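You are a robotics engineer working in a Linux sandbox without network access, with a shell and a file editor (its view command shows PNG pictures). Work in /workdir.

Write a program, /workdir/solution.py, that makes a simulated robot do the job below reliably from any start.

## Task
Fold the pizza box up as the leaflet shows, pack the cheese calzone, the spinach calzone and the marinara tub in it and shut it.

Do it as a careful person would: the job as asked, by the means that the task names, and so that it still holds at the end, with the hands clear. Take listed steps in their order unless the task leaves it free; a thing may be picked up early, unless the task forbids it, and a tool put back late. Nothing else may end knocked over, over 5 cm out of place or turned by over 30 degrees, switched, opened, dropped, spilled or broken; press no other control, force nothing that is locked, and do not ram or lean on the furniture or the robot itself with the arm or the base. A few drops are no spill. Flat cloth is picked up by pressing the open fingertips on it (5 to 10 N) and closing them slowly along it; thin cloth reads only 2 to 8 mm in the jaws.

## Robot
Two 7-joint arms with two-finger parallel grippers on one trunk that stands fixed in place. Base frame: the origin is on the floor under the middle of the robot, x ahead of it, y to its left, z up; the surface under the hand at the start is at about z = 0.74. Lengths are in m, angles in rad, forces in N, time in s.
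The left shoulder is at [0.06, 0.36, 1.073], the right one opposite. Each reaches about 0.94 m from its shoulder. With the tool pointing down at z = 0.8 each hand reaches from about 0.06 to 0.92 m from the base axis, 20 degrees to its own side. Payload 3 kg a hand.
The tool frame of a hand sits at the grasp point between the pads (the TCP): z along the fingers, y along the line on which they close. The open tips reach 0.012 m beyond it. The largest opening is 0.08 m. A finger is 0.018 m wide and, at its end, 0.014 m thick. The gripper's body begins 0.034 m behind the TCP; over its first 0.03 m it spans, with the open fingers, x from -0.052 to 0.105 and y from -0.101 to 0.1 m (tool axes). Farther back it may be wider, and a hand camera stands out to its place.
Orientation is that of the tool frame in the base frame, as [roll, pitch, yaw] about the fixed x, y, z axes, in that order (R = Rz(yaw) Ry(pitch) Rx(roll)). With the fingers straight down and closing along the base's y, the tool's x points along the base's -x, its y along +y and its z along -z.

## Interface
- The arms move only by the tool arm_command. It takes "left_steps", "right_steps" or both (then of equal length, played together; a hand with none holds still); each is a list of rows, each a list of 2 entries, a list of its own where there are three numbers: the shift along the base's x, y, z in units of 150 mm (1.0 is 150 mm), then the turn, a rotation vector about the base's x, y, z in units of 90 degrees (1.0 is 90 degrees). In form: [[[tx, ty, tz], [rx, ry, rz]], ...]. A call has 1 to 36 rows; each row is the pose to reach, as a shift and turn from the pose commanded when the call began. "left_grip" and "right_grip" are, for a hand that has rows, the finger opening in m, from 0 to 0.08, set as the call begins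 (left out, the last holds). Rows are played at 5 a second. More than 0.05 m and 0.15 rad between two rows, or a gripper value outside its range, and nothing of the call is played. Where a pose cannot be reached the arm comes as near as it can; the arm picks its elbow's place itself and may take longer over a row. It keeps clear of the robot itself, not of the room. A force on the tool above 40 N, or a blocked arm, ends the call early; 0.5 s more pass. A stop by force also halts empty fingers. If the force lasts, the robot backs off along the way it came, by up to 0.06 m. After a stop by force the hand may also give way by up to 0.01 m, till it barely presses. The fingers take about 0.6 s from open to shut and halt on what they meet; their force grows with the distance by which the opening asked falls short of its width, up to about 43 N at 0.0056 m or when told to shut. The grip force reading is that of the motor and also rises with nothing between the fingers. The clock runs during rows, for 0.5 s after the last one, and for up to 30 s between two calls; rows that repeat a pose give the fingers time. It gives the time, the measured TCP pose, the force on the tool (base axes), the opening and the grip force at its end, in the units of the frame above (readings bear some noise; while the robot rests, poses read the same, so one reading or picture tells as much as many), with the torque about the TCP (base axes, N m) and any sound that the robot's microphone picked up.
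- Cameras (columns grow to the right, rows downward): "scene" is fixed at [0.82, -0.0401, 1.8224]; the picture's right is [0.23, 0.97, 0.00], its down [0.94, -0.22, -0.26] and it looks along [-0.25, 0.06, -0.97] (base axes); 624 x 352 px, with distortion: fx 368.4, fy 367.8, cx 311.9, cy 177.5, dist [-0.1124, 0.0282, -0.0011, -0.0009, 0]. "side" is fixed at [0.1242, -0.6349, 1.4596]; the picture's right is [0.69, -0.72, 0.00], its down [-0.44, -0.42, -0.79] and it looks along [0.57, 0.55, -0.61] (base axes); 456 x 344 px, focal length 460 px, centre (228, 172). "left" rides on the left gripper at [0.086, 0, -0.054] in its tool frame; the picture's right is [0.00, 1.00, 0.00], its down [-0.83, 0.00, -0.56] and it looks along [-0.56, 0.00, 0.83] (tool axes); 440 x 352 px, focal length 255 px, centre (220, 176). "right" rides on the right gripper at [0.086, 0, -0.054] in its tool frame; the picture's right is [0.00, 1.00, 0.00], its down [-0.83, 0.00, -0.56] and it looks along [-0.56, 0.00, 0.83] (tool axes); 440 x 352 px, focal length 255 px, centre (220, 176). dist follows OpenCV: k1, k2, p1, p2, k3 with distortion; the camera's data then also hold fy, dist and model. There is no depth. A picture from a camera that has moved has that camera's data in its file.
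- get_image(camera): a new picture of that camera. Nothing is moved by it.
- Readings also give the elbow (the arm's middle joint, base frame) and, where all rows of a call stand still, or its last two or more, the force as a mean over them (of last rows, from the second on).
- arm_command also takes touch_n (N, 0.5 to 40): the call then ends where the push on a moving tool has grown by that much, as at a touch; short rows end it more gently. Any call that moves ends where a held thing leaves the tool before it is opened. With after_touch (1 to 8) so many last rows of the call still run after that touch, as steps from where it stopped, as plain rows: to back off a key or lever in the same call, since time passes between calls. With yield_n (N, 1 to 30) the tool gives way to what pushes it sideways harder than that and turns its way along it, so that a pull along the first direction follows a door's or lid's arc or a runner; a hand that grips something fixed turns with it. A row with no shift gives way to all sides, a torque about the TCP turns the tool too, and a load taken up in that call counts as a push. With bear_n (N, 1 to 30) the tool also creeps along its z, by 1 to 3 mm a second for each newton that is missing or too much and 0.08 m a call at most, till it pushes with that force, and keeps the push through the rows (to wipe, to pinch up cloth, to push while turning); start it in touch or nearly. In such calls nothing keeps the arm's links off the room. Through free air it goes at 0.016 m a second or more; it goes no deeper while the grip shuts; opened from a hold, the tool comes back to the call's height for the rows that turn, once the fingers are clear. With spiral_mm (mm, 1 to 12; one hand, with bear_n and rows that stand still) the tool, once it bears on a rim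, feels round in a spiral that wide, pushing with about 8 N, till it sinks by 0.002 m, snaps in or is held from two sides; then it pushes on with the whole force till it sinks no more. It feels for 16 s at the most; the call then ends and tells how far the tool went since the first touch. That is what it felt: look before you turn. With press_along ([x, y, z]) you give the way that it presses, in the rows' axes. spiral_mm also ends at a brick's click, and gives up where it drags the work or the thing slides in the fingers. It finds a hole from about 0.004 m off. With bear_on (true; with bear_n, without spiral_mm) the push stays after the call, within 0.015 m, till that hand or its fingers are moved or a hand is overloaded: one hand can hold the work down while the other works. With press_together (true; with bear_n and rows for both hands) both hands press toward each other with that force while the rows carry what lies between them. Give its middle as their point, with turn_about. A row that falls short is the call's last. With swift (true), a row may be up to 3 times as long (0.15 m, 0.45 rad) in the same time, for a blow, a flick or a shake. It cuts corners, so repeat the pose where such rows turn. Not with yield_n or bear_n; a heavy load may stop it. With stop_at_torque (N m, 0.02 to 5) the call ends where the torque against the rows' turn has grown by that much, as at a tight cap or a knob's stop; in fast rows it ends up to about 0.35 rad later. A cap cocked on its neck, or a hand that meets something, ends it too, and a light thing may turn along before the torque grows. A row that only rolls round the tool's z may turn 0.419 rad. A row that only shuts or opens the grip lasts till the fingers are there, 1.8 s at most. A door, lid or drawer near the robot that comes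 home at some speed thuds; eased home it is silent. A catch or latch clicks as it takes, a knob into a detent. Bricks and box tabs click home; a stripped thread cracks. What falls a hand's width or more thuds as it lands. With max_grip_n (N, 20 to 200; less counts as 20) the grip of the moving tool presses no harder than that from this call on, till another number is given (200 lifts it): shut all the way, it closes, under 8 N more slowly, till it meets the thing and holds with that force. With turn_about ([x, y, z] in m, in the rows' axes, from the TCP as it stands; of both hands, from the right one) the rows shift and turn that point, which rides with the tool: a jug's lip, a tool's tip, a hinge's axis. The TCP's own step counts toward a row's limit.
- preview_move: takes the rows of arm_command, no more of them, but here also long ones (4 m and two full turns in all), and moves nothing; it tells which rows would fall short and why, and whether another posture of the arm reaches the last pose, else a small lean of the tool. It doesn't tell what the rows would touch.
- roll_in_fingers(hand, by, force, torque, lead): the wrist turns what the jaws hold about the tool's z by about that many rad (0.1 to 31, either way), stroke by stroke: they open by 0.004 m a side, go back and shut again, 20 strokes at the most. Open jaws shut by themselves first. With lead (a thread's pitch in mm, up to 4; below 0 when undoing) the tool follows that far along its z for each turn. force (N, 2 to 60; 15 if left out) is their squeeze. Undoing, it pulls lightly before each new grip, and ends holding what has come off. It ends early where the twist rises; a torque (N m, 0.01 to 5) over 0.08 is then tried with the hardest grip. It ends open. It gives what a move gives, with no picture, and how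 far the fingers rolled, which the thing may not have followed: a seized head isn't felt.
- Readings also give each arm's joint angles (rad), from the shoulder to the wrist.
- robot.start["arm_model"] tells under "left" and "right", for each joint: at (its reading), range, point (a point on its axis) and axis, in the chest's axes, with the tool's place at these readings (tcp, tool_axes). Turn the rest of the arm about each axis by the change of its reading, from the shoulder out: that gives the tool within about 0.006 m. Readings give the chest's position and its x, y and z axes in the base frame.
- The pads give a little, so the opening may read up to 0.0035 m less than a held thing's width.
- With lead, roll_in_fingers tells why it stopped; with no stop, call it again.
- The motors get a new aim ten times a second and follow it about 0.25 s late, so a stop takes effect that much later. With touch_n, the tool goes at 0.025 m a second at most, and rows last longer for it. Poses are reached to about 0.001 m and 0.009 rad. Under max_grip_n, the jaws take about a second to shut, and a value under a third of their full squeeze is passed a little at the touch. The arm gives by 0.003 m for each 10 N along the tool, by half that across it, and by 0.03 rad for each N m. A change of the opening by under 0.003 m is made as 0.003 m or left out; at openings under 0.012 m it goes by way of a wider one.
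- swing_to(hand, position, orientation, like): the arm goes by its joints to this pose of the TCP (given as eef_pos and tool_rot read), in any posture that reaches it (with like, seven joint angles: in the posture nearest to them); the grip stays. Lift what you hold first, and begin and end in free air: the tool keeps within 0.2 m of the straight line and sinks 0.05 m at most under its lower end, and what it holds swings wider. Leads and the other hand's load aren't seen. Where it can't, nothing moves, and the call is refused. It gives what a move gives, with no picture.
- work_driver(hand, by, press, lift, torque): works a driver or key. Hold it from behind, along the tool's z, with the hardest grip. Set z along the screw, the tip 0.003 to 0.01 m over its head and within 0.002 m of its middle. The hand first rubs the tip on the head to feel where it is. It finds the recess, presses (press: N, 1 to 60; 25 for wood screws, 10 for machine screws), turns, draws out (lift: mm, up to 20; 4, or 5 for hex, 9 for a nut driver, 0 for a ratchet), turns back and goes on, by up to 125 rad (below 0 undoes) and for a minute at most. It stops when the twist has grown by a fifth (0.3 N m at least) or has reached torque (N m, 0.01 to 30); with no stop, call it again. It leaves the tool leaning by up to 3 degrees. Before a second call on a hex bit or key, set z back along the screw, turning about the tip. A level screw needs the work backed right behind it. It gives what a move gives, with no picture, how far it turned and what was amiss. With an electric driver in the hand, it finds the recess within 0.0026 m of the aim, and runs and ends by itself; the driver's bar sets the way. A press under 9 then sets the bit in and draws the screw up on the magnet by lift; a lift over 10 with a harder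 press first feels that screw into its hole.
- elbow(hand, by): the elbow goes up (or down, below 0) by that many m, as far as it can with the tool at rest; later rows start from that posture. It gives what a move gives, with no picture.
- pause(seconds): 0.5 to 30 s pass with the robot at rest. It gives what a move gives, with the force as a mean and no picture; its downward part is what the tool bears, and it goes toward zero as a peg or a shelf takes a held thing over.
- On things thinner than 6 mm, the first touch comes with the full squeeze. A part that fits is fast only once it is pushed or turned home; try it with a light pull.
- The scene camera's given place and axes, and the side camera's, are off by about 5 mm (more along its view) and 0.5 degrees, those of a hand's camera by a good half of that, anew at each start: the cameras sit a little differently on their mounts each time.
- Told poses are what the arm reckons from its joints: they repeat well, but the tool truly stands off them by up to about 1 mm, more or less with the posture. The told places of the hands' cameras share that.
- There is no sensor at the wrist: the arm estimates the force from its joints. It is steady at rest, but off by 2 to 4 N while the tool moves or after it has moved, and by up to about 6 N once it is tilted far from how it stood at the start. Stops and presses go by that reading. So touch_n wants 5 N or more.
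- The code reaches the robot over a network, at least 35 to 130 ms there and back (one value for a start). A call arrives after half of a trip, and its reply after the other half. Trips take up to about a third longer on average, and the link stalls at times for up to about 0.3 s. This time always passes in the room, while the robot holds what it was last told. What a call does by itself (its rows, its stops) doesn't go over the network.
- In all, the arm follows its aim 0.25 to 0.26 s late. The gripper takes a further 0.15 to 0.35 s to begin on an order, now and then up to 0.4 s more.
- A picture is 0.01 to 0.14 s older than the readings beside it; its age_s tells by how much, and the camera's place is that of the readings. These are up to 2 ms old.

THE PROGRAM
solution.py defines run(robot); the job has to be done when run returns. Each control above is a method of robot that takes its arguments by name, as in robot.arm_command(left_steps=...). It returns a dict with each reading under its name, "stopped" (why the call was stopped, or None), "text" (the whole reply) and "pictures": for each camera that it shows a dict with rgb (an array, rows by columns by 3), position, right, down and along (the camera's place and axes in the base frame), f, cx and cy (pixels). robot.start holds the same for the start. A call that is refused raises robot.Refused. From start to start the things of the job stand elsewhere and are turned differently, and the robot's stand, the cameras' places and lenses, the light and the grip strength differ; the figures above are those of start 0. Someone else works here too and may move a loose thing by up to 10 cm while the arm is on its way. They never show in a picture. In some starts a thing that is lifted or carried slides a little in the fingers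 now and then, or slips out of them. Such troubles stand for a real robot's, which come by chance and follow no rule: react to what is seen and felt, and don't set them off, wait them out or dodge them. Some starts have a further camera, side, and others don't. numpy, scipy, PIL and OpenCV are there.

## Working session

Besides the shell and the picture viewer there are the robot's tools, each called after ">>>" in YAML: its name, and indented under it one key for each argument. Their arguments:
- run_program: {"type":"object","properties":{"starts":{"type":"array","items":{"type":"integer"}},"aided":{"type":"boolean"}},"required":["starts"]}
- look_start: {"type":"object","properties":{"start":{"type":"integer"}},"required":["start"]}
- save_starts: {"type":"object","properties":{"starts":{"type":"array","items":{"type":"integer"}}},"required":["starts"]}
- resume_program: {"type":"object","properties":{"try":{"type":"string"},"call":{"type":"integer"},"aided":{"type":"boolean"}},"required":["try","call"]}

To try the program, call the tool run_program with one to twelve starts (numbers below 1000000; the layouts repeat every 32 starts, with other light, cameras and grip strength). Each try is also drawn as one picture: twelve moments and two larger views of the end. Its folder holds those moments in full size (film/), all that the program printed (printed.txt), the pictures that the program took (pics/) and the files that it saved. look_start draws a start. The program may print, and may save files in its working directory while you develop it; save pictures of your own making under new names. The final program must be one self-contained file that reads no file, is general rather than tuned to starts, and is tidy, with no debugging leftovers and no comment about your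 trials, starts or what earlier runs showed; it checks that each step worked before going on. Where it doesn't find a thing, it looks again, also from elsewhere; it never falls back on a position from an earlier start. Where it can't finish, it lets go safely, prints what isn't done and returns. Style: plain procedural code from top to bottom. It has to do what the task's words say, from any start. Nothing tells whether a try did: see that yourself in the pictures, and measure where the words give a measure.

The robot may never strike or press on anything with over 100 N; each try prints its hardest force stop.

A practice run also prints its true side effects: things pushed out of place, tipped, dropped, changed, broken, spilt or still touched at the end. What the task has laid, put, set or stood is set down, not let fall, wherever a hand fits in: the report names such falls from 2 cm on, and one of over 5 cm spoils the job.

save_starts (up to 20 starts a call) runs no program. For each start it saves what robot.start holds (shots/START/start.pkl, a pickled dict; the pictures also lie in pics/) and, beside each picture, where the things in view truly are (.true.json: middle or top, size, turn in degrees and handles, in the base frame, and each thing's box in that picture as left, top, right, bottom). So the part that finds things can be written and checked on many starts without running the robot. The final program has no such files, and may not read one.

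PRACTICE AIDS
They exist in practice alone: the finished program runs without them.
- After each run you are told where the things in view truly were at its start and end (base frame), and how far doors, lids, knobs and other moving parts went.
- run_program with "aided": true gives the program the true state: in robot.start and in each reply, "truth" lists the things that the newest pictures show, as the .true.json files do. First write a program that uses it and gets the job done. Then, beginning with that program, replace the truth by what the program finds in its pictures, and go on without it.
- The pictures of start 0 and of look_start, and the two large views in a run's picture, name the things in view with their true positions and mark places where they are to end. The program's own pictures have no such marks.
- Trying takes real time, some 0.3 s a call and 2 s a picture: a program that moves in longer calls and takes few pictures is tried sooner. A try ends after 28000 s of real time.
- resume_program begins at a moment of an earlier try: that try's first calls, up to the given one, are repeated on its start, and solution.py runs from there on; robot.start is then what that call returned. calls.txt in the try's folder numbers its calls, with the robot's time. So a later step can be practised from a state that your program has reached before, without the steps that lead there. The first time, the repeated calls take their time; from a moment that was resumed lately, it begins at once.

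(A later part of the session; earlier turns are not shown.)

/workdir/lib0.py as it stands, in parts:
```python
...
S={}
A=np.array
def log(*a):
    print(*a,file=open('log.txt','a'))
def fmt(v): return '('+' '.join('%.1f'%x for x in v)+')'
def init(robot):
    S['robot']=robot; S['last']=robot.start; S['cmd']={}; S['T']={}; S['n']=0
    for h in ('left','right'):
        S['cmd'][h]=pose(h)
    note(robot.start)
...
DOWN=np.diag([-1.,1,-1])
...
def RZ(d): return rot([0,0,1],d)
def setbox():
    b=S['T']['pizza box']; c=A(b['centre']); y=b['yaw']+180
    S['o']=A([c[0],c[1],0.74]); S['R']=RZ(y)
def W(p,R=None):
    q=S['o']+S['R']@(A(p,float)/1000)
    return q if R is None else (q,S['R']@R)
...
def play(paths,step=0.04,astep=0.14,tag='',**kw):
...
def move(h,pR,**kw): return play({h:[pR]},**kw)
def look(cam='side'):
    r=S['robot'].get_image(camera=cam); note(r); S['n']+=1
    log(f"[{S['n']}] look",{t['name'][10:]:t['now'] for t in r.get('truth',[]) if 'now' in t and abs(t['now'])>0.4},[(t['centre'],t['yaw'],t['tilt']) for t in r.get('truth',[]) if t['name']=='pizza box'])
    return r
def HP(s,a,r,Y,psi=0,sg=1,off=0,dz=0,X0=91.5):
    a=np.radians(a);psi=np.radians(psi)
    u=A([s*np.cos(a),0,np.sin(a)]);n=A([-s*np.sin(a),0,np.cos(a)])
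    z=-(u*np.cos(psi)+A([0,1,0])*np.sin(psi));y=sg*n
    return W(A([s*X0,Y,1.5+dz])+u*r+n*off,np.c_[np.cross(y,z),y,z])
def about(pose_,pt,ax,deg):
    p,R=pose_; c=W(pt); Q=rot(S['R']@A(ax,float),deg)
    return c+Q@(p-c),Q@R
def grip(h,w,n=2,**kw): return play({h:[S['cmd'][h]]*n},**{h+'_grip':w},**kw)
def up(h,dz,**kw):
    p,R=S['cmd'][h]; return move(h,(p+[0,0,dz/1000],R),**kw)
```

```bash
cd /workdir; cut -c1-210 runs/015_start27/log.txt
```

```text
[1]  R(-127.3 -448.5 310.5) F(-1.1 1.5 -2.0) op80.0/0.1 T(-1.2 -0.6 -0.8)  
[2]  L(-0.5 -59.9 60.0) F(3.1 0.5 3.3) op80.0/0.0 T(-0.8 1.9 -0.1)  
[3]  L(-0.6 -60.5 23.9) F(2.9 0.4 1.5) op80.0/0.0 T(-1.1 3.1 0.8)  
[4]  L(-0.0 -59.7 15.3) F(0.9 0.2 1.8) op80.0/0.0 T(-0.6 -0.1 0.3) stopped in row 1 (left hand): touch  
[5]  L(0.3 -60.1 15.2) F(-1.1 2.3 7.6) op80.0/0.0 T(0.2 0.2 0.4)  
[6]  L(-23.6 -59.8 15.3) F(3.2 0.6 7.0) op80.0/0.1 T(-0.4 1.8 -0.2)  
[7]  L(-24.6 -59.5 110.9) F(1.4 0.5 1.8) op80.0/0.2 T(-1.2 -0.9 -0.5)  
[8] look {} [([0.556, -0.171, 0.742], -179.0, 0)]
[9]  L(-172.7 -60.2 39.3) F(0.7 0.3 0.9) op60.1/0.0 T(-0.8 5.0 0.2)  
[10]  L(-120.6 -60.1 14.8) F(-0.9 2.2 2.3) op60.1/0.0 T(-2.5 5.2 -1.8)  
[11] look {} [([0.556, -0.171, 0.742], -179.0, 0)]
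[12]  L(-121.9 -60.1 23.6) F(0.4 2.0 2.0) op60.1/0.1 T(-2.4 5.5 -0.9)  
[13]  L(-121.9 -60.2 23.8) F(0.2 2.0 1.9) op20.2/0.2 T(-2.3 5.2 -0.9)  
[14]  L(-125.0 -60.9 17.0) F(0.2 2.3 1.1) op20.2/0.6 T(-3.0 4.0 -1.8)  
[15]  L(-124.9 -60.8 17.1) F(1.6 2.7 2.4) op2.7/32.2 T(-4.2 0.5 -2.0)  
[16] look {'right side': 23.1, 'left side': 1.2} [([0.56, -0.171, 0.742], -179.0, 0)]
[17] a60 L(-109.8 -61.6 35.9) F(-0.3 -0.3 5.4) op2.7/32.0 T(-4.3 0.8 1.4)  
[18] look {'right side': 58.0, 'left side': 1.1} [([0.559, -0.171, 0.742], -179.0, 0)]
[19] a90 L(-90.3 -61.2 42.3) F(-0.9 0.3 8.7) op2.7/31.9 T(-0.9 -2.7 -1.0)  
[20] look {'right side': 88.6, 'left side': 1.0} [([0.558, -0.171, 0.741], -179.0, 0)]
[21] back L(-98.5 -61.3 41.1) F(0.6 1.1 4.9) op2.7/32.0 T(-1.4 -2.6 0.5)  
[22]  L(-98.5 -61.2 41.1) F(-0.3 1.4 -0.7) op39.7/0.1 T(-0.5 -1.2 0.9)  
[23] look {'right side': 43.5, 'left side': 1.0} [([0.568, -0.171, 0.742], -179.0, 0)]
[24]  L(-96.9 -61.7 44.8) F(2.3 1.1 4.6) op6.3/31.9 T(-0.4 -3.6 -0.3)  
[25] a100 L(-88.8 -63.0 48.6) F(-9.3 3.3 33.4) op8.6/32.3 T(0.2 -2.7 -0.4)  
[26] look {'right side': 54.6, 'left side': 1.0} [([0.585, -0.173, 0.741], -179.0, 0)]
[27] back L(-96.0 -63.2 40.9) F(-2.9 -1.3 15.0) op8.6/32.5 T(-0.9 -3.9 0.5)  
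[28]  L(-94.9 -63.5 44.7) F(2.2 -1.3 0.7) op40.3/0.1 T(2.5 3.1 1.6)  
[29] look {'right side': 43.1, 'left side': 1.0} [([0.585, -0.174, 0.741], -179.0, 0)]
[30]  L(-93.6 -63.6 47.1) F(3.0 1.6 3.5) op5.9/31.8 T(-0.8 -0.1 0.7)  
[31] a110 L(-87.5 -55.4 25.6) F(2.2 0.2 1.2) op0.0/23.3 T(-0.1 -0.3 0.3) stopped in row 3 (left hand): the held thing left the tool;  
[32] look {'right side': 15.0, 'back wall': 1.0, 'right lid wing': 0.6, 'left side': 0.9} [([0.61, -0.169, 0.747], 180.0, 3)]
[33] back L(-86.3 -59.8 38.2) F(1.7 0.4 1.4) op0.0/23.1 T(-1.4 -0.1 2.0)  
[34]  L(-86.5 -59.9 38.3) F(1.2 0.3 1.4) op39.9/0.0 T(-0.6 -0.6 2.0)  
[35] look {'right side': 31.4, 'right lid wing': 0.6, 'left side': 0.9} [([0.607, -0.169, 0.741], -180.0, 0)]
[36]  L(-86.6 -60.0 38.7) F(1.3 0.1 2.3) op0.0/25.0 T(-0.7 -0.6 2.1)  
[37] a120 L(-72.8 -59.7 34.1) F(1.6 -1.7 1.0) op0.0/25.1 T(3.5 -2.4 -1.3)  
[38] look {'right side': 24.5, 'right lid wing': 0.6, 'left side': 0.9} [([0.61, -0.168, 0.741], -179.0, 0)]
[39] back L(-79.3 -60.0 36.7) F(3.5 -1.3 0.5) op0.0/25.0 T(3.0 -0.3 -1.0)  
[40]  L(-80.1 -59.9 36.9) F(3.4 -0.5 0.0) op39.9/0.1 T(2.0 0.1 -0.6)  
[41] look {'right side': 31.4, 'right lid wing': 0.6, 'left side': 0.9} [([0.604, -0.168, 0.741], -179.0, 0)]
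[42]  L(-80.0 -60.0 37.3) F(2.9 -0.9 0.3) op0.0/25.5 T(1.6 0.8 -0.4)  
[43] to90 L(-90.9 -60.3 39.7) F(0.7 -0.4 1.5) op0.0/25.3 T(-1.1 0.4 1.1)  
[44] look {'right side': 28.0, 'right lid wing': 0.6, 'left side': 0.8} [([0.607, -0.17, 0.741], -179.0, 0)]
[45]  L(-91.0 -59.7 58.8) F(1.0 0.7 0.6) op0.0/24.9 T(-2.2 -0.7 1.6)  
[46] look {'right side': 31.4, 'right lid wing': 0.6, 'left side': 0.8} [([0.607, -0.17, 0.741], -179.0, 0)]
[47]  L(-91.7 -60.0 78.7) F(0.7 0.1 0.2) op0.0/24.6 T(-0.5 -1.3 -1.6)  
[48] look {'right side': 31.4, 'right lid wing': 0.6, 'left side': 0.8} [([0.607, -0.17, 0.741], -179.0, 0)]
[49]  L(-91.4 -59.7 98.2) F(0.7 -0.1 2.4) op0.0/24.7 T(1.9 -0.4 0.4)  
[50] look {'right side': 31.4, 'right lid wing': 0.6, 'left side': 0.8} [([0.607, -0.17, 0.741], -179.0, 0)]
[51]  L(-91.7 -60.2 38.6) F(1.8 -0.1 3.8) op0.0/24.5 T(-0.8 -0.4 -0.5)  
[52]  L(-91.8 -60.2 38.8) F(2.1 0.4 3.2) op39.9/0.0 T(-0.7 -0.4 -0.5)  
[53] look {'right side': 27.3, 'right lid wing': 0.6, 'left side': 0.8} [([0.627, -0.169, 0.741], -178.0, 0)]
[54]  L(-91.5 -59.9 91.4) F(2.7 -1.0 1.4) op39.9/0.1 T(0.7 2.6 -1.8)  
[55]  L(-91.6 124.9 92.3) F(2.2 -1.1 1.1) op39.9/0.2 T(1.1 1.0 1.1)  
[56]  L(-92.2 125.3 41.9) F(1.0 0.4 1.1) op39.9/0.2 T(0.3 -1.1 -0.5)  
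[57]  L(-92.2 125.3 41.9) F(1.0 0.5 0.5) op0.0/24.5 T(-0.0 -0.8 -0.2)  
[58] ear45 L(-69.0 115.8 41.7) F(0.2 1.4 2.6) op0.0/25.0 T(-3.2 -0.3 -2.4)  
[59] look {'right side': 31.4, 'left side': 0.8, 'right lid wing': 0.6} [([0.627, -0.169, 0.742], -178.0, 0)]
[60] ear90 L(-60.0 93.1 41.8) F(1.7 0.3 2.8) op0.0/25.2 T(0.3 0.2 1.7)  
[61] look {'right side': 31.4, 'left side': 0.8} [([0.627, -0.169, 0.742], -178.0, 0)]
[62]  L(-59.9 98.7 41.4) F(1.5 2.6 2.0) op0.0/24.7 T(-1.8 -0.0 0.4)  
[63]  L(-59.9 98.7 41.5) F(1.4 2.6 2.0) op30.0/0.1 T(-2.0 -0.1 0.6)  
[64] look {'right side': 31.4, 'left side': 0.8} [([0.627, -0.169, 0.742], -178.0, 0)]
[65]  L(-59.9 98.7 41.5) F(1.4 2.6 2.0) op0.0/25.5 T(-1.9 -0.1 0.4)  
[66] ear105 L(-60.6 84.7 41.8) F(-0.1 0.5 2.4) op0.0/24.9 T(-1.1 0.8 0.0)  
[67] look {'right side': 31.4, 'left side': 0.8} [([0.627, -0.169, 0.742], -178.0, 0)]
[68]  L(-60.0 90.2 41.4) F(0.7 1.3 0.8) op0.0/24.5 T(0.6 -1.3 0.3)  
[69]  L(-59.9 90.2 41.3) F(0.8 1.4 0.8) op30.0/0.0 T(0.6 -1.1 0.3)  
[70] look {'right side': 31.4, 'left side': 0.8} [([0.627, -0.169, 0.742], -178.0, 0)]
[71]  L(-60.0 90.2 41.4) F(0.7 1.4 0.6) op0.0/25.2 T(0.5 -1.2 0.4)  
[72]  L(-60.0 90.2 41.3) F(0.8 1.4 0.7) op30.0/0.0 T(0.6 -1.1 0.3)  
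[73]  L(-59.9 91.1 141.6) F(1.7 -0.5 1.0) op30.0/0.0 T(-0.2 1.4 0.1)  
[74] look {'right side': 31.4, 'left side': 0.8} [([0.627, -0.169, 0.742], -178.0, 0)]
[75] look {'right side': 31.4, 'left side': 0.8} [([0.627, -0.169, 0.742], -178.0, 0)]
```

View /workdir/runs/015_start27/film.png

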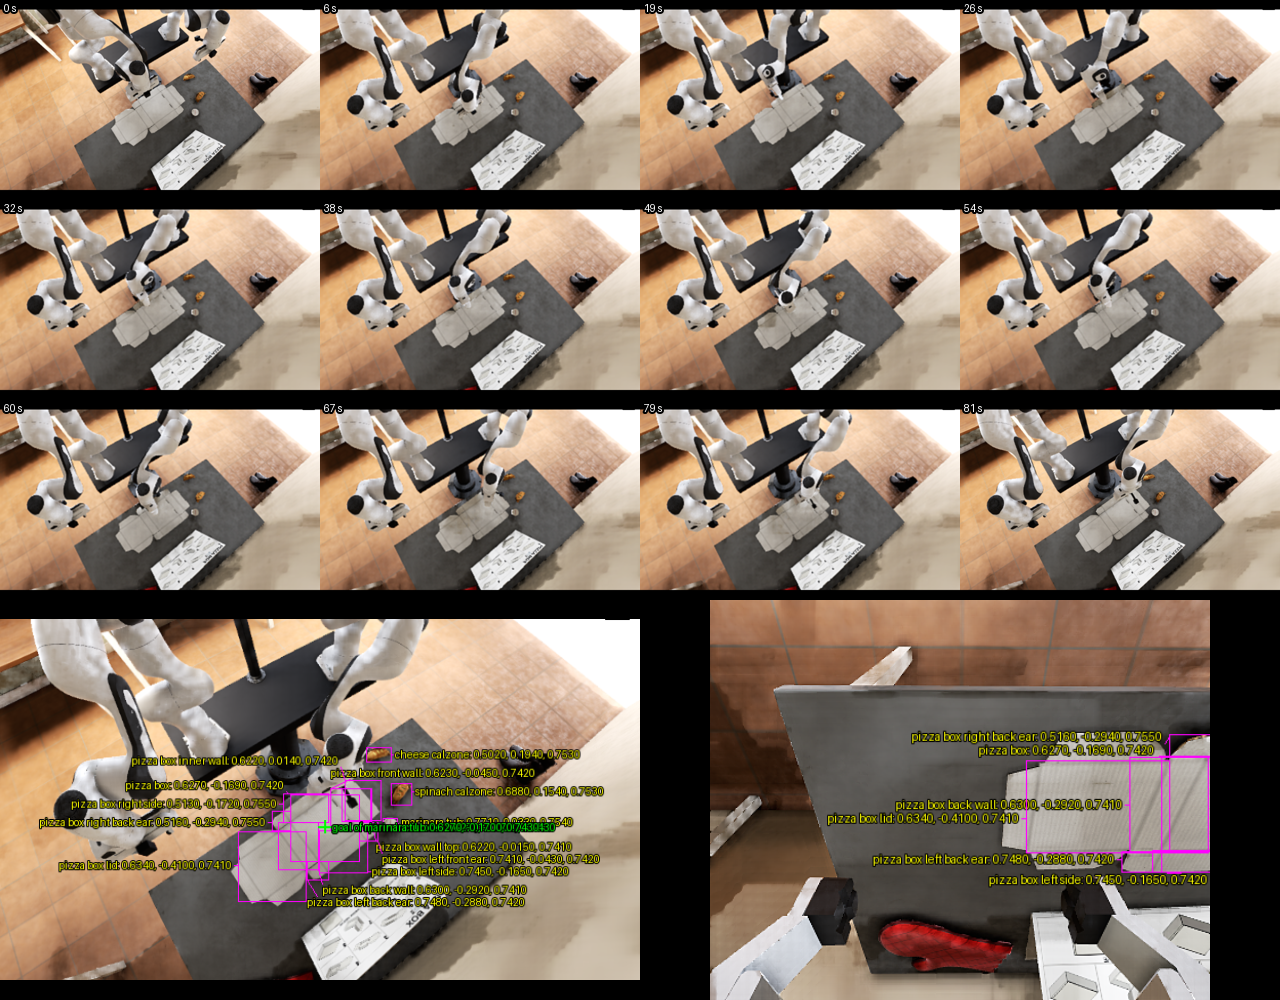

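```bash
cd /workdir; cat > e1.py <<'EOF'
def run(robot):
    init(robot); h='left'; S['o']=A([0.556,-0.171,0.74]); S['R']=RZ(1); Y=-60
    def arc(a,b,dz=0): play({h:[HP(-1,x,37,Y,dz=dz) for x in np.linspace(a,b,8)[1:]]},tag=f'a{b}')
    def release(a):
        arc(a,50,2); grip(h,0.08); move(h,HP(-1,55,100,Y)); look('left'); setbox()
    def regrip():
        a=S['T']['pizza box right side']['now']
        move(h,HP(-1,a,90,Y)); move(h,HP(-1,a,37,Y),step=0.015,touch_n=10); grip(h,0,3); return a
    robot.pause(seconds=30); release(90)
    a=regrip(); arc(a,122,2); look('left'); release(122)
    a=regrip(); arc(a,122,2); look('left'); robot.pause(seconds=30); release(122)
    a=regrip()
    for k in range(3): arc(a,122,2); arc(122,a,2)
    release(a); robot.pause(seconds=30); look('left')
EOF
cat lib0.py e1.py > solution.py; head -22 runs/015_start27/calls.txt | tail -5
```

```text
18 25.6 s get_image
19 27.6 s arm_command
20 27.7 s get_image
21 28.7 s arm_command
22 30.4 s arm_command
```

>>> resume_program:
  try: "runs/015_start27"
  call: 19
  aided: true

```text
start 27: the program ran to its end; ended at 186 s after 39 calls; force stops 0; side effects: none; picture: runs/016_start27/film.png
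truly, at the start (base frame, m): pizza box middle [0.569, -0.17, 0.741], turned -179.0 degrees; cheese calzone middle [0.502, 0.194, 0.753], turned 73.0 degrees; pizza box inside top [0.569, -0.172, 0.743], turned -179.0 degrees; spinach calzone middle [0.688, 0.154, 0.753], turned 103.0 degrees; marinara tub middle [0.771, 0.033, 0.754], turned 139.0 degrees; pizza box right side middle [0.451, -0.172, 0.741], turned to -0.0 degrees (shut 90.0, open 0.0); pizza box right back ear middle [0.452, -0.294, 0.741], turned to 0.0 degrees (shut 90.0, open 0.0); pizza box back wall middle [0.571, -0.293, 0.741], turned to -0.0 degrees (shut 90.0, open 0.0); pizza box right front ear middle [0.45, -0.049, 0.741], turned to -0.0 degrees (shut 90.0, open 0.0); pizza box front wall middle [0.568, -0.047, 0.741], turned to -0.0 degrees (shut 90.0, open 0.0); pizza box left side middle [0.687, -0.169, 0.741], turned to 0.0 degrees (shut 90.0, open 0.0); pizza box left back ear middle [0.689, -0.291, 0.741], turned to 0.0 degrees (shut 90.0, open 0.0); pizza box lid middle [0.572, -0.411, 0.741], turned to 0.0 degrees (shut 90.0, open 0.0); pizza box right lid wing middle [0.464, -0.416, 0.741], turned to 0.0 degrees (shut 90.0, open 0.0); pizza box wall top middle [0.567, -0.017, 0.741], turned to -0.0 degrees (shut 90.0, open 0.0); pizza box inner wall middle [0.567, 0.012, 0.741], turned to -0.0 degrees (shut 90.0, open 0.0)
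truly, at the end (base frame, m): pizza box middle [0.549, -0.172, 0.741], turned -179.0 degrees; cheese calzone middle [0.502, 0.194, 0.753], turned 73.0 degrees; pizza box inside top [0.549, -0.174, 0.743], turned -179.0 degrees; spinach calzone middle [0.688, 0.154, 0.753], turned 103.0 degrees; marinara tub middle [0.771, 0.033, 0.754], turned 139.0 degrees; pizza box right side middle [0.443, -0.174, 0.764], turned to 57.4 degrees (shut 90.0, open 0.0); pizza box right back ear middle [0.446, -0.297, 0.764], turned to 0.0 degrees (shut 90.0, open 0.0); pizza box back wall middle [0.552, -0.295, 0.742], turned to 0.0 degrees (shut 90.0, open 0.0); pizza box right front ear middle [0.441, -0.052, 0.764], turned to 0.0 degrees (shut 90.0, open 0.0); pizza box right lid wing middle [0.447, -0.419, 0.742], turned to 0.0 degrees (shut 90.0, open 0.0); pizza box front wall middle [0.547, -0.049, 0.742], turned to 0.0 degrees (shut 90.0, open 0.0); pizza box lid middle [0.555, -0.413, 0.742], turned to -0.0 degrees (shut 90.0, open 0.0); pizza box wall top middle [0.546, -0.019, 0.742], turned to -0.0 degrees (shut 90.0, open 0.0); pizza box left side middle [0.667, -0.169, 0.742], turned to 0.8 degrees (shut 90.0, open 0.0); pizza box left back ear middle [0.67, -0.292, 0.742], turned to 0.5 degrees (shut 90.0, open 0.0); pizza box inner wall middle [0.545, 0.011, 0.742], turned to -0.0 degrees (shut 90.0, open 0.0)
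truly, parts that move: pizza box right side turns from 90 (shut) to 0 (open) degrees: -0 at the start, -0 to 121.9 on the way, 57.4 at the end; pizza box right back ear turns from 90 (shut) to 0 (open) degrees: 0 at the start, 0 to 0.1 on the way, 0 at the end; pizza box back wall turns from 90 (shut) to 0 (open) degrees: -0 at the start, -0.2 to 0.3 on the way, 0 at the end; pizza box right front ear turns from 90 (shut) to 0 (open) degrees: -0 at the start, -0 to -0 on the way, 0 at the end; pizza box front wall turns from 90 (shut) to 0 (open) degrees: -0 at the start, -0 to 0.1 on the way, 0 at the end; pizza box left side turns from 90 (shut) to 0 (open) degrees: 0 at the start, 0 to 1.2 on the way, 0.8 at the end; pizza box left back ear turns from 90 (shut) to 0 (open) degrees: 0 at the start, 0 to 0.5 on the way, 0.5 at the end; pizza box lid turns from 90 (shut) to 0 (open) degrees: 0 at the start, -0.1 to 0 on the way, -0 at the end
```

```bash
cd /workdir; cut -c1-170 runs/016_start27/log.txt
```

```text
[1] a50 L(-116.3 -61.1 32.2) F(1.6 -0.6 9.1) op2.7/31.9 T(-2.5 -0.1 0.1)  
[2]  L(-116.6 -61.0 32.3) F(0.2 1.0 1.6) op79.8/0.2 T(-0.9 2.7 0.3)  
[3]  L(-150.2 -58.9 78.7) F(1.8 1.6 3.8) op79.8/0.0 T(-3.2 5.7 -1.4)  
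[4] look {'right side': 49.4, 'left side': 1.0} [([0.557, -0.17, 0.741], -179.0, 0)]
[5]  L(-151.1 -59.6 66.5) F(1.0 2.1 3.0) op79.8/0.1 T(-3.8 5.9 -0.8)  
[6]  L(-116.3 -58.8 25.4) F(0.2 1.8 2.8) op79.8/0.1 T(-2.5 2.7 -0.7)  
[7]  L(-115.5 -59.3 27.3) F(2.3 1.4 6.6) op2.7/32.0 T(-3.5 2.0 0.1)  
[8] a122 L(-72.2 -57.9 32.2) F(2.9 0.3 3.4) op2.7/31.8 T(0.1 -1.6 -0.7)  
[9] look {'right side': 121.2, 'left side': 0.9} [([0.558, -0.168, 0.742], -179.0, 0)]
[10] a50 L(-115.7 -59.2 28.6) F(1.9 1.0 2.6) op2.7/32.1 T(-3.5 5.1 0.9)  
[11]  L(-115.7 -59.3 28.6) F(2.1 0.9 2.4) op79.8/0.1 T(-3.0 5.1 1.4)  
[12]  L(-149.2 -58.9 78.9) F(2.6 0.8 2.3) op79.8/0.0 T(-1.8 4.5 0.6)  
[13] look {'right side': 50.0, 'left side': 0.9} [([0.555, -0.171, 0.741], -179.0, 0)]
[14]  L(-150.5 -59.8 66.8) F(2.8 1.5 0.7) op79.8/0.0 T(-1.3 4.9 -2.3)  
[15]  L(-115.9 -59.2 25.7) F(-0.2 2.5 1.6) op79.8/0.1 T(-3.9 1.6 0.8)  
[16]  L(-115.1 -59.7 27.6) F(1.7 1.3 4.9) op2.7/32.0 T(-3.4 0.4 0.0)  
[17] a122 L(-72.0 -58.7 32.0) F(2.2 -2.1 5.2) op2.7/31.6 T(1.8 -4.5 -1.9)  
[18] look {'right side': 121.2, 'left side': 0.9} [([0.557, -0.169, 0.742], -179.0, 0)]
[19] a50 L(-115.9 -59.1 28.2) F(0.7 2.7 3.7) op2.7/31.8 T(-2.5 4.9 -2.0)  
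[20]  L(-116.4 -59.3 27.8) F(0.8 1.5 1.4) op79.8/0.1 T(-2.3 3.0 -0.7)  
[21]  L(-150.6 -58.9 79.4) F(1.1 2.0 0.3) op79.8/0.1 T(-3.0 1.6 -0.1)  
[22] look {'right side': 57.4, 'left side': 0.8} [([0.552, -0.17, 0.741], -179.0, 0)]
[23]  L(-141.9 -59.3 73.5) F(0.6 0.9 1.3) op79.8/0.1 T(-2.4 2.4 -0.2)  
[24]  L(-112.4 -58.7 28.8) F(-0.2 0.5 1.4) op79.8/0.1 T(-1.8 -0.3 1.1)  
[25]  L(-112.2 -59.0 30.6) F(2.0 0.8 5.6) op2.7/32.3 T(-3.2 2.5 1.5)  
[26] a122 L(-72.0 -59.0 31.8) F(3.0 1.0 4.9) op2.7/31.8 T(0.5 -2.6 -0.9)  
[27] a57.4 L(-112.3 -59.3 31.3) F(-0.1 0.9 3.4) op2.7/32.1 T(-2.5 3.6 0.8)  
[28] a122 L(-72.2 -59.5 32.3) F(2.0 0.2 4.7) op2.7/32.2 T(-1.2 -4.5 -0.3)  
[29] a57.4 L(-112.7 -59.4 31.4) F(1.6 1.7 3.0) op2.7/31.8 T(-2.1 1.8 0.1)  
[30] a122 L(-71.3 -59.4 32.3) F(1.9 2.4 3.5) op2.7/31.9 T(-1.7 -1.2 -0.3)  
[31] a57.4 L(-112.6 -58.9 31.7) F(0.4 1.8 3.7) op2.7/31.9 T(-3.1 3.3 0.2)  
[32] a50 L(-116.7 -59.6 29.0) F(-0.3 0.8 5.4) op2.7/31.3 T(-2.6 2.0 -1.8)  
[33]  L(-116.1 -58.7 28.2) F(-0.1 1.8 0.8) op79.8/0.2 T(-0.7 0.9 -1.0)  
[34]  L(-149.7 -59.0 79.0) F(0.9 -0.1 2.0) op79.8/0.0 T(-1.9 2.5 0.3)  
[35] look {'right side': 57.4, 'left side': 0.8, 'left back ear': 0.5} [([0.549, -0.172, 0.741], -179.0, 0)]
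[36] look {'right side': 57.4, 'left side': 0.8, 'left back ear': 0.5} [([0.549, -0.172, 0.741], -179.0, 0)]
```

```bash
cd /workdir
cat > e1.py <<'EOF'
def run(robot):
    init(robot); h='left'; S['o']=A([0.556,-0.171,0.74]); S['R']=RZ(1); Y=-60
    def arc(a,b,dz=0,Y=-60): play({h:[HP(-1,x,37,Y,dz=dz) for x in np.linspace(a,b,8)[1:]]},tag=f'a{b}')
    def release(a):
        arc(a,55,2); grip(h,0.08); move(h,HP(-1,55,100,Y)); look('left'); setbox()
    def regrip(Y=-60):
        a=S['T']['pizza box right side']['now']
        move(h,HP(-1,a,90,Y)); move(h,HP(-1,a,37,Y),step=0.015,touch_n=10); grip(h,0,3); return a
    for k in range(3): robot.pause(seconds=30)
    release(90)
    a=regrip(); arc(a,122,2)
    for k in range(6): robot.pause(seconds=30)
    release(122)
    # ear
    move('right',W([30,-120,120],DOWN),right_grip=0); move('right',W([30,-80,30],DOWN)); move('right',W([30,-80,5],DOWN),touch_n=6); up('right',-5)
    move(h,HP(-1,57,100,122)); a=regrip(122); arc(a,88,1,122); look('left')
    E=S['cmd'][h]; u=[-np.cos(np.radians(88)),0,np.sin(np.radians(88))]
    def ear(a,b): play({h:[about(E,[-91.5,93.2,2.5],u,-x) for x in np.linspace(a,b,8)[1:]]},tag=f'ear{b}')
    ear(0,110); look('left')
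    for k in range(3): robot.pause(seconds=30)
    ear(110,57); look('left'); grip(h,0.05); up(h,80); look('left'); look('side')
    up('right',150); move('right',(A([0.45,-0.62,1.05]),DOWN)); look('left'); look('side'); look('scene')
EOF
cat lib0.py e1.py > solution.py
```

```text
(no output)
```

>>> resume_program:
  try: "runs/015_start27"
  call: 19
  aided: true

```text
start 27: the program ran to its end; ended at 439 s after 47 calls; force stops 0; side effects: none; picture: runs/017_start27/film.png
truly, at the start (base frame, m): pizza box middle [0.569, -0.17, 0.741], turned -179.0 degrees; cheese calzone middle [0.502, 0.194, 0.753], turned 73.0 degrees; pizza box inside top [0.569, -0.172, 0.743], turned -179.0 degrees; spinach calzone middle [0.688, 0.154, 0.753], turned 103.0 degrees; marinara tub middle [0.771, 0.033, 0.754], turned 139.0 degrees; pizza box right side middle [0.451, -0.172, 0.741], turned to -0.0 degrees (shut 90.0, open 0.0); pizza box right back ear middle [0.452, -0.294, 0.741], turned to 0.0 degrees (shut 90.0, open 0.0); pizza box back wall middle [0.571, -0.293, 0.741], turned to -0.0 degrees (shut 90.0, open 0.0); pizza box right front ear middle [0.45, -0.049, 0.741], turned to -0.0 degrees (shut 90.0, open 0.0); pizza box front wall middle [0.568, -0.047, 0.741], turned to -0.0 degrees (shut 90.0, open 0.0); pizza box left side middle [0.687, -0.169, 0.741], turned to 0.0 degrees (shut 90.0, open 0.0); pizza box left back ear middle [0.689, -0.291, 0.741], turned to 0.0 degrees (shut 90.0, open 0.0); pizza box lid middle [0.572, -0.411, 0.741], turned to 0.0 degrees (shut 90.0, open 0.0); pizza box right lid wing middle [0.464, -0.416, 0.741], turned to 0.0 degrees (shut 90.0, open 0.0); pizza box wall top middle [0.567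, -0.017, 0.741], turned to -0.0 degrees (shut 90.0, open 0.0); pizza box inner wall middle [0.567, 0.012, 0.741], turned to -0.0 degrees (shut 90.0, open 0.0)
truly, at the end (base frame, m): pizza box middle [0.554, -0.17, 0.741], turned -179.0 degrees; cheese calzone middle [0.502, 0.194, 0.753], turned 73.0 degrees; pizza box inside top [0.554, -0.172, 0.743], turned -179.0 degrees; spinach calzone middle [0.688, 0.154, 0.753], turned 103.0 degrees; marinara tub middle [0.771, 0.033, 0.754], turned 139.0 degrees; pizza box right side middle [0.448, -0.173, 0.764], turned to 57.5 degrees (shut 90.0, open 0.0); pizza box right front ear middle [0.445, -0.05, 0.764], turned to 0.0 degrees (shut 90.0, open 0.0); pizza box right back ear middle [0.451, -0.295, 0.764], turned to 0.0 degrees (shut 90.0, open 0.0); pizza box front wall middle [0.551, -0.047, 0.742], turned to 0.0 degrees (shut 90.0, open 0.0); pizza box wall top middle [0.55, -0.017, 0.742], turned to -0.0 degrees (shut 90.0, open 0.0); pizza box inner wall middle [0.55, 0.012, 0.742], turned to -0.0 degrees (shut 90.0, open 0.0); pizza box back wall middle [0.557, -0.294, 0.742], turned to 0.0 degrees (shut 90.0, open 0.0); pizza box lid flap middle [0.562, -0.525, 0.741], turned to 0.0 degrees (shut 90.0, open 0.0); pizza box right lid wing middle [0.452, -0.418, 0.742], turned to 0.0 degrees (shut 90.0, open 0.0); pizza box lid middle [0.56, -0.411, 0.742], turned to -0.0 degrees (shut 90.0, open 0.0); pizza box left side middle [0.672, -0.167, 0.742], turned to 0.7 degrees (shut 90.0, open 0.0)
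truly, parts that move: pizza box right side turns from 90 (shut) to 0 (open) degrees: -0 at the start, -0 to 121.5 on the way, 57.5 at the end; pizza box right back ear turns from 90 (shut) to 0 (open) degrees: 0 at the start, 0 to 0 on the way, 0 at the end; pizza box back wall turns from 90 (shut) to 0 (open) degrees: -0 at the start, -0 to 0.1 on the way, 0 at the end; pizza box right front ear turns from 90 (shut) to 0 (open) degrees: -0 at the start, -0 to -0 on the way, 0 at the end; pizza box front wall turns from 90 (shut) to 0 (open) degrees: -0 at the start, -0 to -0 on the way, 0 at the end; pizza box left side turns from 90 (shut) to 0 (open) degrees: 0 at the start, 0 to 1 on the way, 0.7 at the end; pizza box left back ear turns from 90 (shut) to 0 (open) degrees: 0 at the start, 0 to 0.4 on the way, 0.3 at the end; pizza box lid turns from 90 (shut) to 0 (open) degrees: 0 at the start, -0.1 to 0 on the way, -0 at the end
```

```bash
cd /workdir; cut -c1-190 runs/017_start27/log.txt; ls runs/017_start27/pics | grep png
```

```text
[1] a55 L(-113.5 -61.3 34.3) F(3.8 -0.5 9.6) op2.7/32.4 T(-2.5 1.9 -0.7)  
[2]  L(-113.2 -61.7 34.2) F(1.8 0.2 2.1) op79.8/0.1 T(-1.5 4.4 1.4)  
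[3]  L(-149.9 -59.2 78.7) F(2.0 0.2 1.3) op79.8/0.0 T(-0.7 1.7 0.2)  
[4] look {'right side': 51.3, 'left side': 0.9} [([0.557, -0.17, 0.741], -179.0, 0)]
[5]  L(-149.1 -58.9 67.6) F(1.8 1.5 -0.3) op79.8/0.0 T(-1.8 2.8 0.0)  
[6]  L(-115.7 -59.2 26.1) F(1.1 -0.1 1.4) op79.8/0.1 T(-1.5 2.8 0.7)  
[7]  L(-114.8 -59.4 28.5) F(1.6 -0.4 5.5) op2.7/32.6 T(-0.9 3.0 2.4)  
[8] a122 L(-72.1 -58.4 32.3) F(2.9 0.7 5.0) op2.5/32.1 T(-0.6 -4.0 -1.0)  
[9] a55 L(-114.0 -59.2 30.6) F(2.9 1.3 3.8) op2.7/32.1 T(-3.4 4.3 -1.0)  
[10]  L(-114.1 -59.1 30.0) F(2.8 1.4 0.3) op79.8/0.0 T(-2.2 3.1 1.5)  
[11]  L(-150.5 -58.9 79.5) F(2.2 0.7 0.7) op79.8/0.0 T(-2.5 2.8 -0.4)  
[12] look {'right side': 57.5, 'left side': 0.7} [([0.554, -0.17, 0.741], -179.0, 0)]
[13]  R(30.0 -119.8 119.7) F(-1.0 -0.9 0.0) op0.0/24.0 T(0.7 -2.4 0.7)  
[14]  R(30.3 -79.8 30.2) F(-0.5 -0.6 -1.6) op0.0/24.4 T(-0.2 -2.4 -0.2)  
[15]  R(30.1 -80.2 20.1) F(-1.4 -0.2 0.0) op0.0/23.9 T(0.3 -1.9 -0.2)  
[16]  R(30.1 -80.2 15.5) F(-2.2 -0.9 0.5) op0.0/23.7 T(-0.4 -1.0 0.3)  
[17]  L(-146.9 -48.2 79.6) F(1.8 2.0 1.3) op79.8/0.0 T(-2.9 2.1 0.6)  
[18]  L(-146.7 -48.3 79.4) F(1.9 1.8 1.3) op79.8/0.0 T(-2.9 2.2 0.6)  
[19]  L(-146.8 -48.3 79.4) F(1.9 1.9 1.4) op79.8/0.2 T(-2.9 2.3 0.6)  
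[20]  L(-146.7 -48.2 79.3) F(1.6 1.4 1.1) op0.0/25.0 T(-2.5 3.0 0.8)  
[21] a88 L(-146.7 -48.2 79.4) F(1.6 1.4 1.1) op0.0/25.2 T(-2.7 3.1 0.8)  
[22] look {'right side': 57.5, 'left side': 0.7} [([0.554, -0.17, 0.741], -179.0, 0)]
[23] ear110 L(-209.4 190.6 77.5) F(3.3 0.2 1.4) op0.0/25.1 T(-0.4 0.7 -2.3)  
[24] look {'left side': 0.7, 'right side': 57.5} [([0.554, -0.17, 0.741], -179.0, 0)]
[25] ear57 L(-241.4 60.2 76.1) F(-0.9 0.3 2.3) op0.0/25.2 T(-0.2 1.4 1.9)  
[26] look {'left side': 0.7, 'right side': 57.5} [([0.554, -0.17, 0.741], -179.0, 0)]
[27]  L(-241.9 59.6 75.9) F(0.8 -0.4 2.0) op49.6/0.0 T(-0.0 3.4 0.0)  
[28]  L(-242.2 59.7 155.4) F(3.0 1.5 1.9) op49.6/0.0 T(-0.8 2.5 -2.4)  
[29] look {'left side': 0.7, 'right side': 57.5} [([0.554, -0.17, 0.741], -179.0, 0)]
[30] look {'left side': 0.7, 'right side': 57.5} [([0.554, -0.17, 0.741], -179.0, 0)]
[31]  R(29.9 -79.3 165.8) F(-1.5 -0.6 -2.6) op0.0/24.4 T(0.5 -1.0 -0.6)  
[32]  R(-112.1 -447.9 310.6) F(-0.7 -0.3 -1.3) op0.0/24.0 T(0.7 -0.1 -1.5)  
[33] look {'right side': 57.5, 'left side': 0.7} [([0.554, -0.17, 0.741], -179.0, 0)]
[34] look {'right side': 57.5, 'left side': 0.7} [([0.554, -0.17, 0.741], -179.0, 0)]
[35] look {'right side': 57.5, 'left side': 0.7} [([0.554, -0.17, 0.741], -179.0, 0)]
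035_left.png
056_left.png
067_left.png
069_left.png
077_left.png
080_left.png
081_side.png
084_left.png
085_side.png
086_scene.png
```

```bash
cd /workdir
cat >> lib0.py <<'EOF'
def hold(t):
    while t>0: S['last']=S['robot'].pause(seconds=min(t,30)); t-=30
def now(k): return S['T']['pizza box '+k]['now']
PARK={'left':(A([0.42,0.45,1.05]),DOWN),'right':(A([0.42,-0.6,1.05]),DOWN)}
def park(h):
    p,R=S['cmd'][h]; play({h:[(A([p[0],p[1],max(p[2],0.93)]),R),(PARK[h][0],S.get('pk'+h,RZ(-60 if h=='left' else 60)@DOWN))]},tag='park')
def arc(h,s,a,b,Y,r=37,dz=0,psi=0,**kw): return play({h:[HP(s,x,r,Y,psi,dz=dz) for x in np.linspace(a,b,int(abs(a-b)/7)+2)[1:]]},tag=f'a{b}',**kw)
def fork(h,s,Y,d=25):
    m=52*(1-np.cos(np.radians(d))); w=2*52*np.sin(np.radians(d))+18
    move(h,HP(s,d,37-m-2,Y),step=0.015,touch_n=10,**{h+'_grip':w/1000})
    move(h,HP(s,d,37-m,Y,off=4))
    grip(h,0.02); move(h,HP(s,d,36,Y)); grip(h,0,3)
def ear(h,s,e,t):
    Y=122*e; a=57
    play({h:[HP(s,a,95,Y),HP(s,a,65,Y)]},**{h+'_grip':0.04}); move(h,HP(s,a,39,Y),step=0.015); grip(h,0,3)
    def P(a,b):
        u=A([s*np.cos(np.radians(a)),0,np.sin(np.radians(a))])
        return about(HP(s,a,39,Y,dz=0.5),[s*91.5,93.2*e,2],u,b*s*e)
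    play({h:[P(x,0) for x in np.linspace(a,84,5)]+[P(84,x) for x in np.linspace(0,108,16)]},tag='ear'); look(h); hold(t); look(h)
    play({h:[P(84-27*k,108-53*k) for k in np.linspace(0,1,9)]}); grip(h,0.03)
    p,R=S['cmd'][h]; move(h,(p-R[:,2]*0.06,R)); look(h); setbox()
EOF
cat > e1.py <<'EOF'
def run(robot):
    init(robot); setbox(); h='left'; EDGE=0.45
    park('right')
    for k,dz in enumerate((-8,-12)):
        d=A([EDGE+0.05,-0.15,0.74])-S['o']
        if k==0: d=d*0.5
        move(h,W([25,-60,60],DOWN),left_grip=0.08); move(h,W([25,-60,22],DOWN)); move(h,W([25,-60,5],DOWN),touch_n=6); up(h,dz)
        p,R=S['cmd'][h]; move(h,(p+d,R),step=0.008,tag=f'drag {fmt(d*1000)}'); up(h,100); look('left'); setbox()
    Xe=(EDGE-S['o'][0])*1000; Y=40
    play({h:[HP(-1,90,130,Y),HP(-1,60,120,Y),HP(-1,25,75,Y)]},left_grip=0.062)
    fork(h,-1,Y); arc(h,-1,25,106,Y,dz=3); look('left'); hold(35); arc(h,-1,106,57,Y,dz=2)
    grip(h,0.015); move(h,HP(-1,57,37,Y)); grip(h,0,3); look('left'); arc(h,-1,57,75,Y)
    E=S['cmd'][h]; tau=20
    play({h:[about(E,[Xe,0,0],[0,-1,0],x) for x in np.linspace(0,tau,5)]},tag='seesaw'); look('left')
    o,R=S['o'],S['R']; S['o'],S['R']=about((o,R),[Xe,0,0],[0,-1,0],tau)
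    h='right'; Y=-50; S['both']=1
    play({h:[HP(1,65,130,Y),HP(1,28,75,Y)]},right_grip=0.068); look('right')
    fork(h,1,Y,28); look('right')
    grip('left',0.04); p,Rl=S['cmd']['left']; move('left',(p-Rl[:,2]*0.07,Rl)); park('left'); S['both']=0
    S['o'],S['R']=o,R
    move(h,HP(1,60,37,Y,dz=3),step=0.015); arc(h,1,60,106,Y,dz=3); look(h); hold(35); arc(h,1,106,57,Y,dz=2)
    grip(h,0.015); move(h,HP(1,57,37,Y)); grip(h,0,3); grip(h,0.04); move(h,HP(1,57,95,Y)); look(h); setbox()
    ear(h,1,-1,35); ear(h,1,1,35); park(h)
    h='left'; move(h,HP(-1,80,140,122))
    ear(h,-1,-1,35); ear(h,-1,1,35); park(h); look('side'); look('scene')
    r=robot.preview_move(left_steps=[[[0.5,-4,0],[0,0,0]],[[0,-6.5,0],[0,0,0]]]); log(r['text'],list(r))
    hold(0.5)
EOF
cat lib0.py e1.py > solution.py
```

```text
(no output)
```

>>> run_program:
  starts: [27]
  aided: true

```text
start 27: the program ran to its end; ended at 363 s after 111 calls; force stops 0; side effects: none; picture: runs/018_start27/film.png
truly, at the start (base frame, m): pizza box middle [0.569, -0.17, 0.741], turned -179.0 degrees; cheese calzone middle [0.502, 0.194, 0.753], turned 73.0 degrees; pizza box inside top [0.569, -0.172, 0.743], turned -179.0 degrees; spinach calzone middle [0.688, 0.154, 0.753], turned 103.0 degrees; marinara tub middle [0.771, 0.033, 0.754], turned 139.0 degrees; pizza box right side middle [0.451, -0.172, 0.741], turned to -0.0 degrees (shut 90.0, open 0.0); pizza box right back ear middle [0.452, -0.294, 0.741], turned to 0.0 degrees (shut 90.0, open 0.0); pizza box back wall middle [0.571, -0.293, 0.741], turned to -0.0 degrees (shut 90.0, open 0.0); pizza box right front ear middle [0.45, -0.049, 0.741], turned to -0.0 degrees (shut 90.0, open 0.0); pizza box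 front wall middle [0.568, -0.047, 0.741], turned to -0.0 degrees (shut 90.0, open 0.0); pizza box left side middle [0.687, -0.169, 0.741], turned to 0.0 degrees (shut 90.0, open 0.0); pizza box left back ear middle [0.689, -0.291, 0.741], turned to 0.0 degrees (shut 90.0, open 0.0); pizza box lid middle [0.572, -0.411, 0.741], turned to 0.0 degrees (shut 90.0, open 0.0); pizza box right lid wing middle [0.464, -0.416, 0.741], turned to 0.0 degrees (shut 90.0, open 0.0); pizza box wall top middle [0.567, -0.017, 0.741], turned to -0.0 degrees (shut 90.0, open 0.0); pizza box inner wall middle [0.567, 0.012, 0.741], turned to -0.0 degrees (shut 90.0, open 0.0)
truly, at the end (base frame, m): pizza box middle [0.512, -0.163, 0.742], turned -179.0 degrees; cheese calzone middle [0.502, 0.194, 0.753], turned 73.0 degrees; pizza box inside top [0.512, -0.165, 0.743], turned -179.0 degrees; spinach calzone middle [0.688, 0.154, 0.753], turned 103.0 degrees; marinara tub middle [0.771, 0.033, 0.754], turned 139.0 degrees; pizza box lid flap middle [0.515, -0.518, 0.742], turned to 0.0 degrees (shut 90.0, open 0.0); pizza box right lid wing middle [0.406, -0.409, 0.742], turned to 0.0 degrees (shut 90.0, open 0.0); pizza box lid middle [0.514, -0.405, 0.741], turned to 0.0 degrees (shut 90.0, open 0.0); pizza box left lid wing middle [0.622, -0.407, 0.742], turned to 0.9 degrees (shut 90.0, open 0.0); pizza box right back ear middle [0.427, -0.274, 0.777], turned to 54.6 degrees (shut 90.0, open 0.0); pizza box back wall middle [0.513, -0.287, 0.742], turned to -0.0 degrees (shut 90.0, open 0.0)
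truly, parts that move: pizza box right side turns from 90 (shut) to 0 (open) degrees: -0 at the start, -0 to 103.8 on the way, 56.8 at the end; pizza box right back ear turns from 90 (shut) to 0 (open) degrees: 0 at the start, -0.4 to 105.6 on the way, 54.6 at the end; pizza box back wall turns from 90 (shut) to 0 (open) degrees: -0 at the start, -0.4 to 0.4 on the way, -0 at the end; pizza box right front ear turns from 90 (shut) to 0 (open) degrees: -0 at the start, -0 to 106.3 on the way, 54 at the end; pizza box front wall turns from 90 (shut) to 0 (open) degrees: -0 at the start, -0.1 to 0.5 on the way, 0.3 at the end; pizza box left side turns from 90 (shut) to 0 (open) degrees: 0 at the start, 0 to 103.3 on the way, 56.8 at the end; pizza box left back ear turns from 90 (shut) to 0 (open) degrees: 0 at the start, 0 to 104.6 on the way, 54.6 at the end; pizza box lid turns from 90 (shut) to 0 (open) degrees: 0 at the start, 0 to 0.1 on the way, 0 at the end
```

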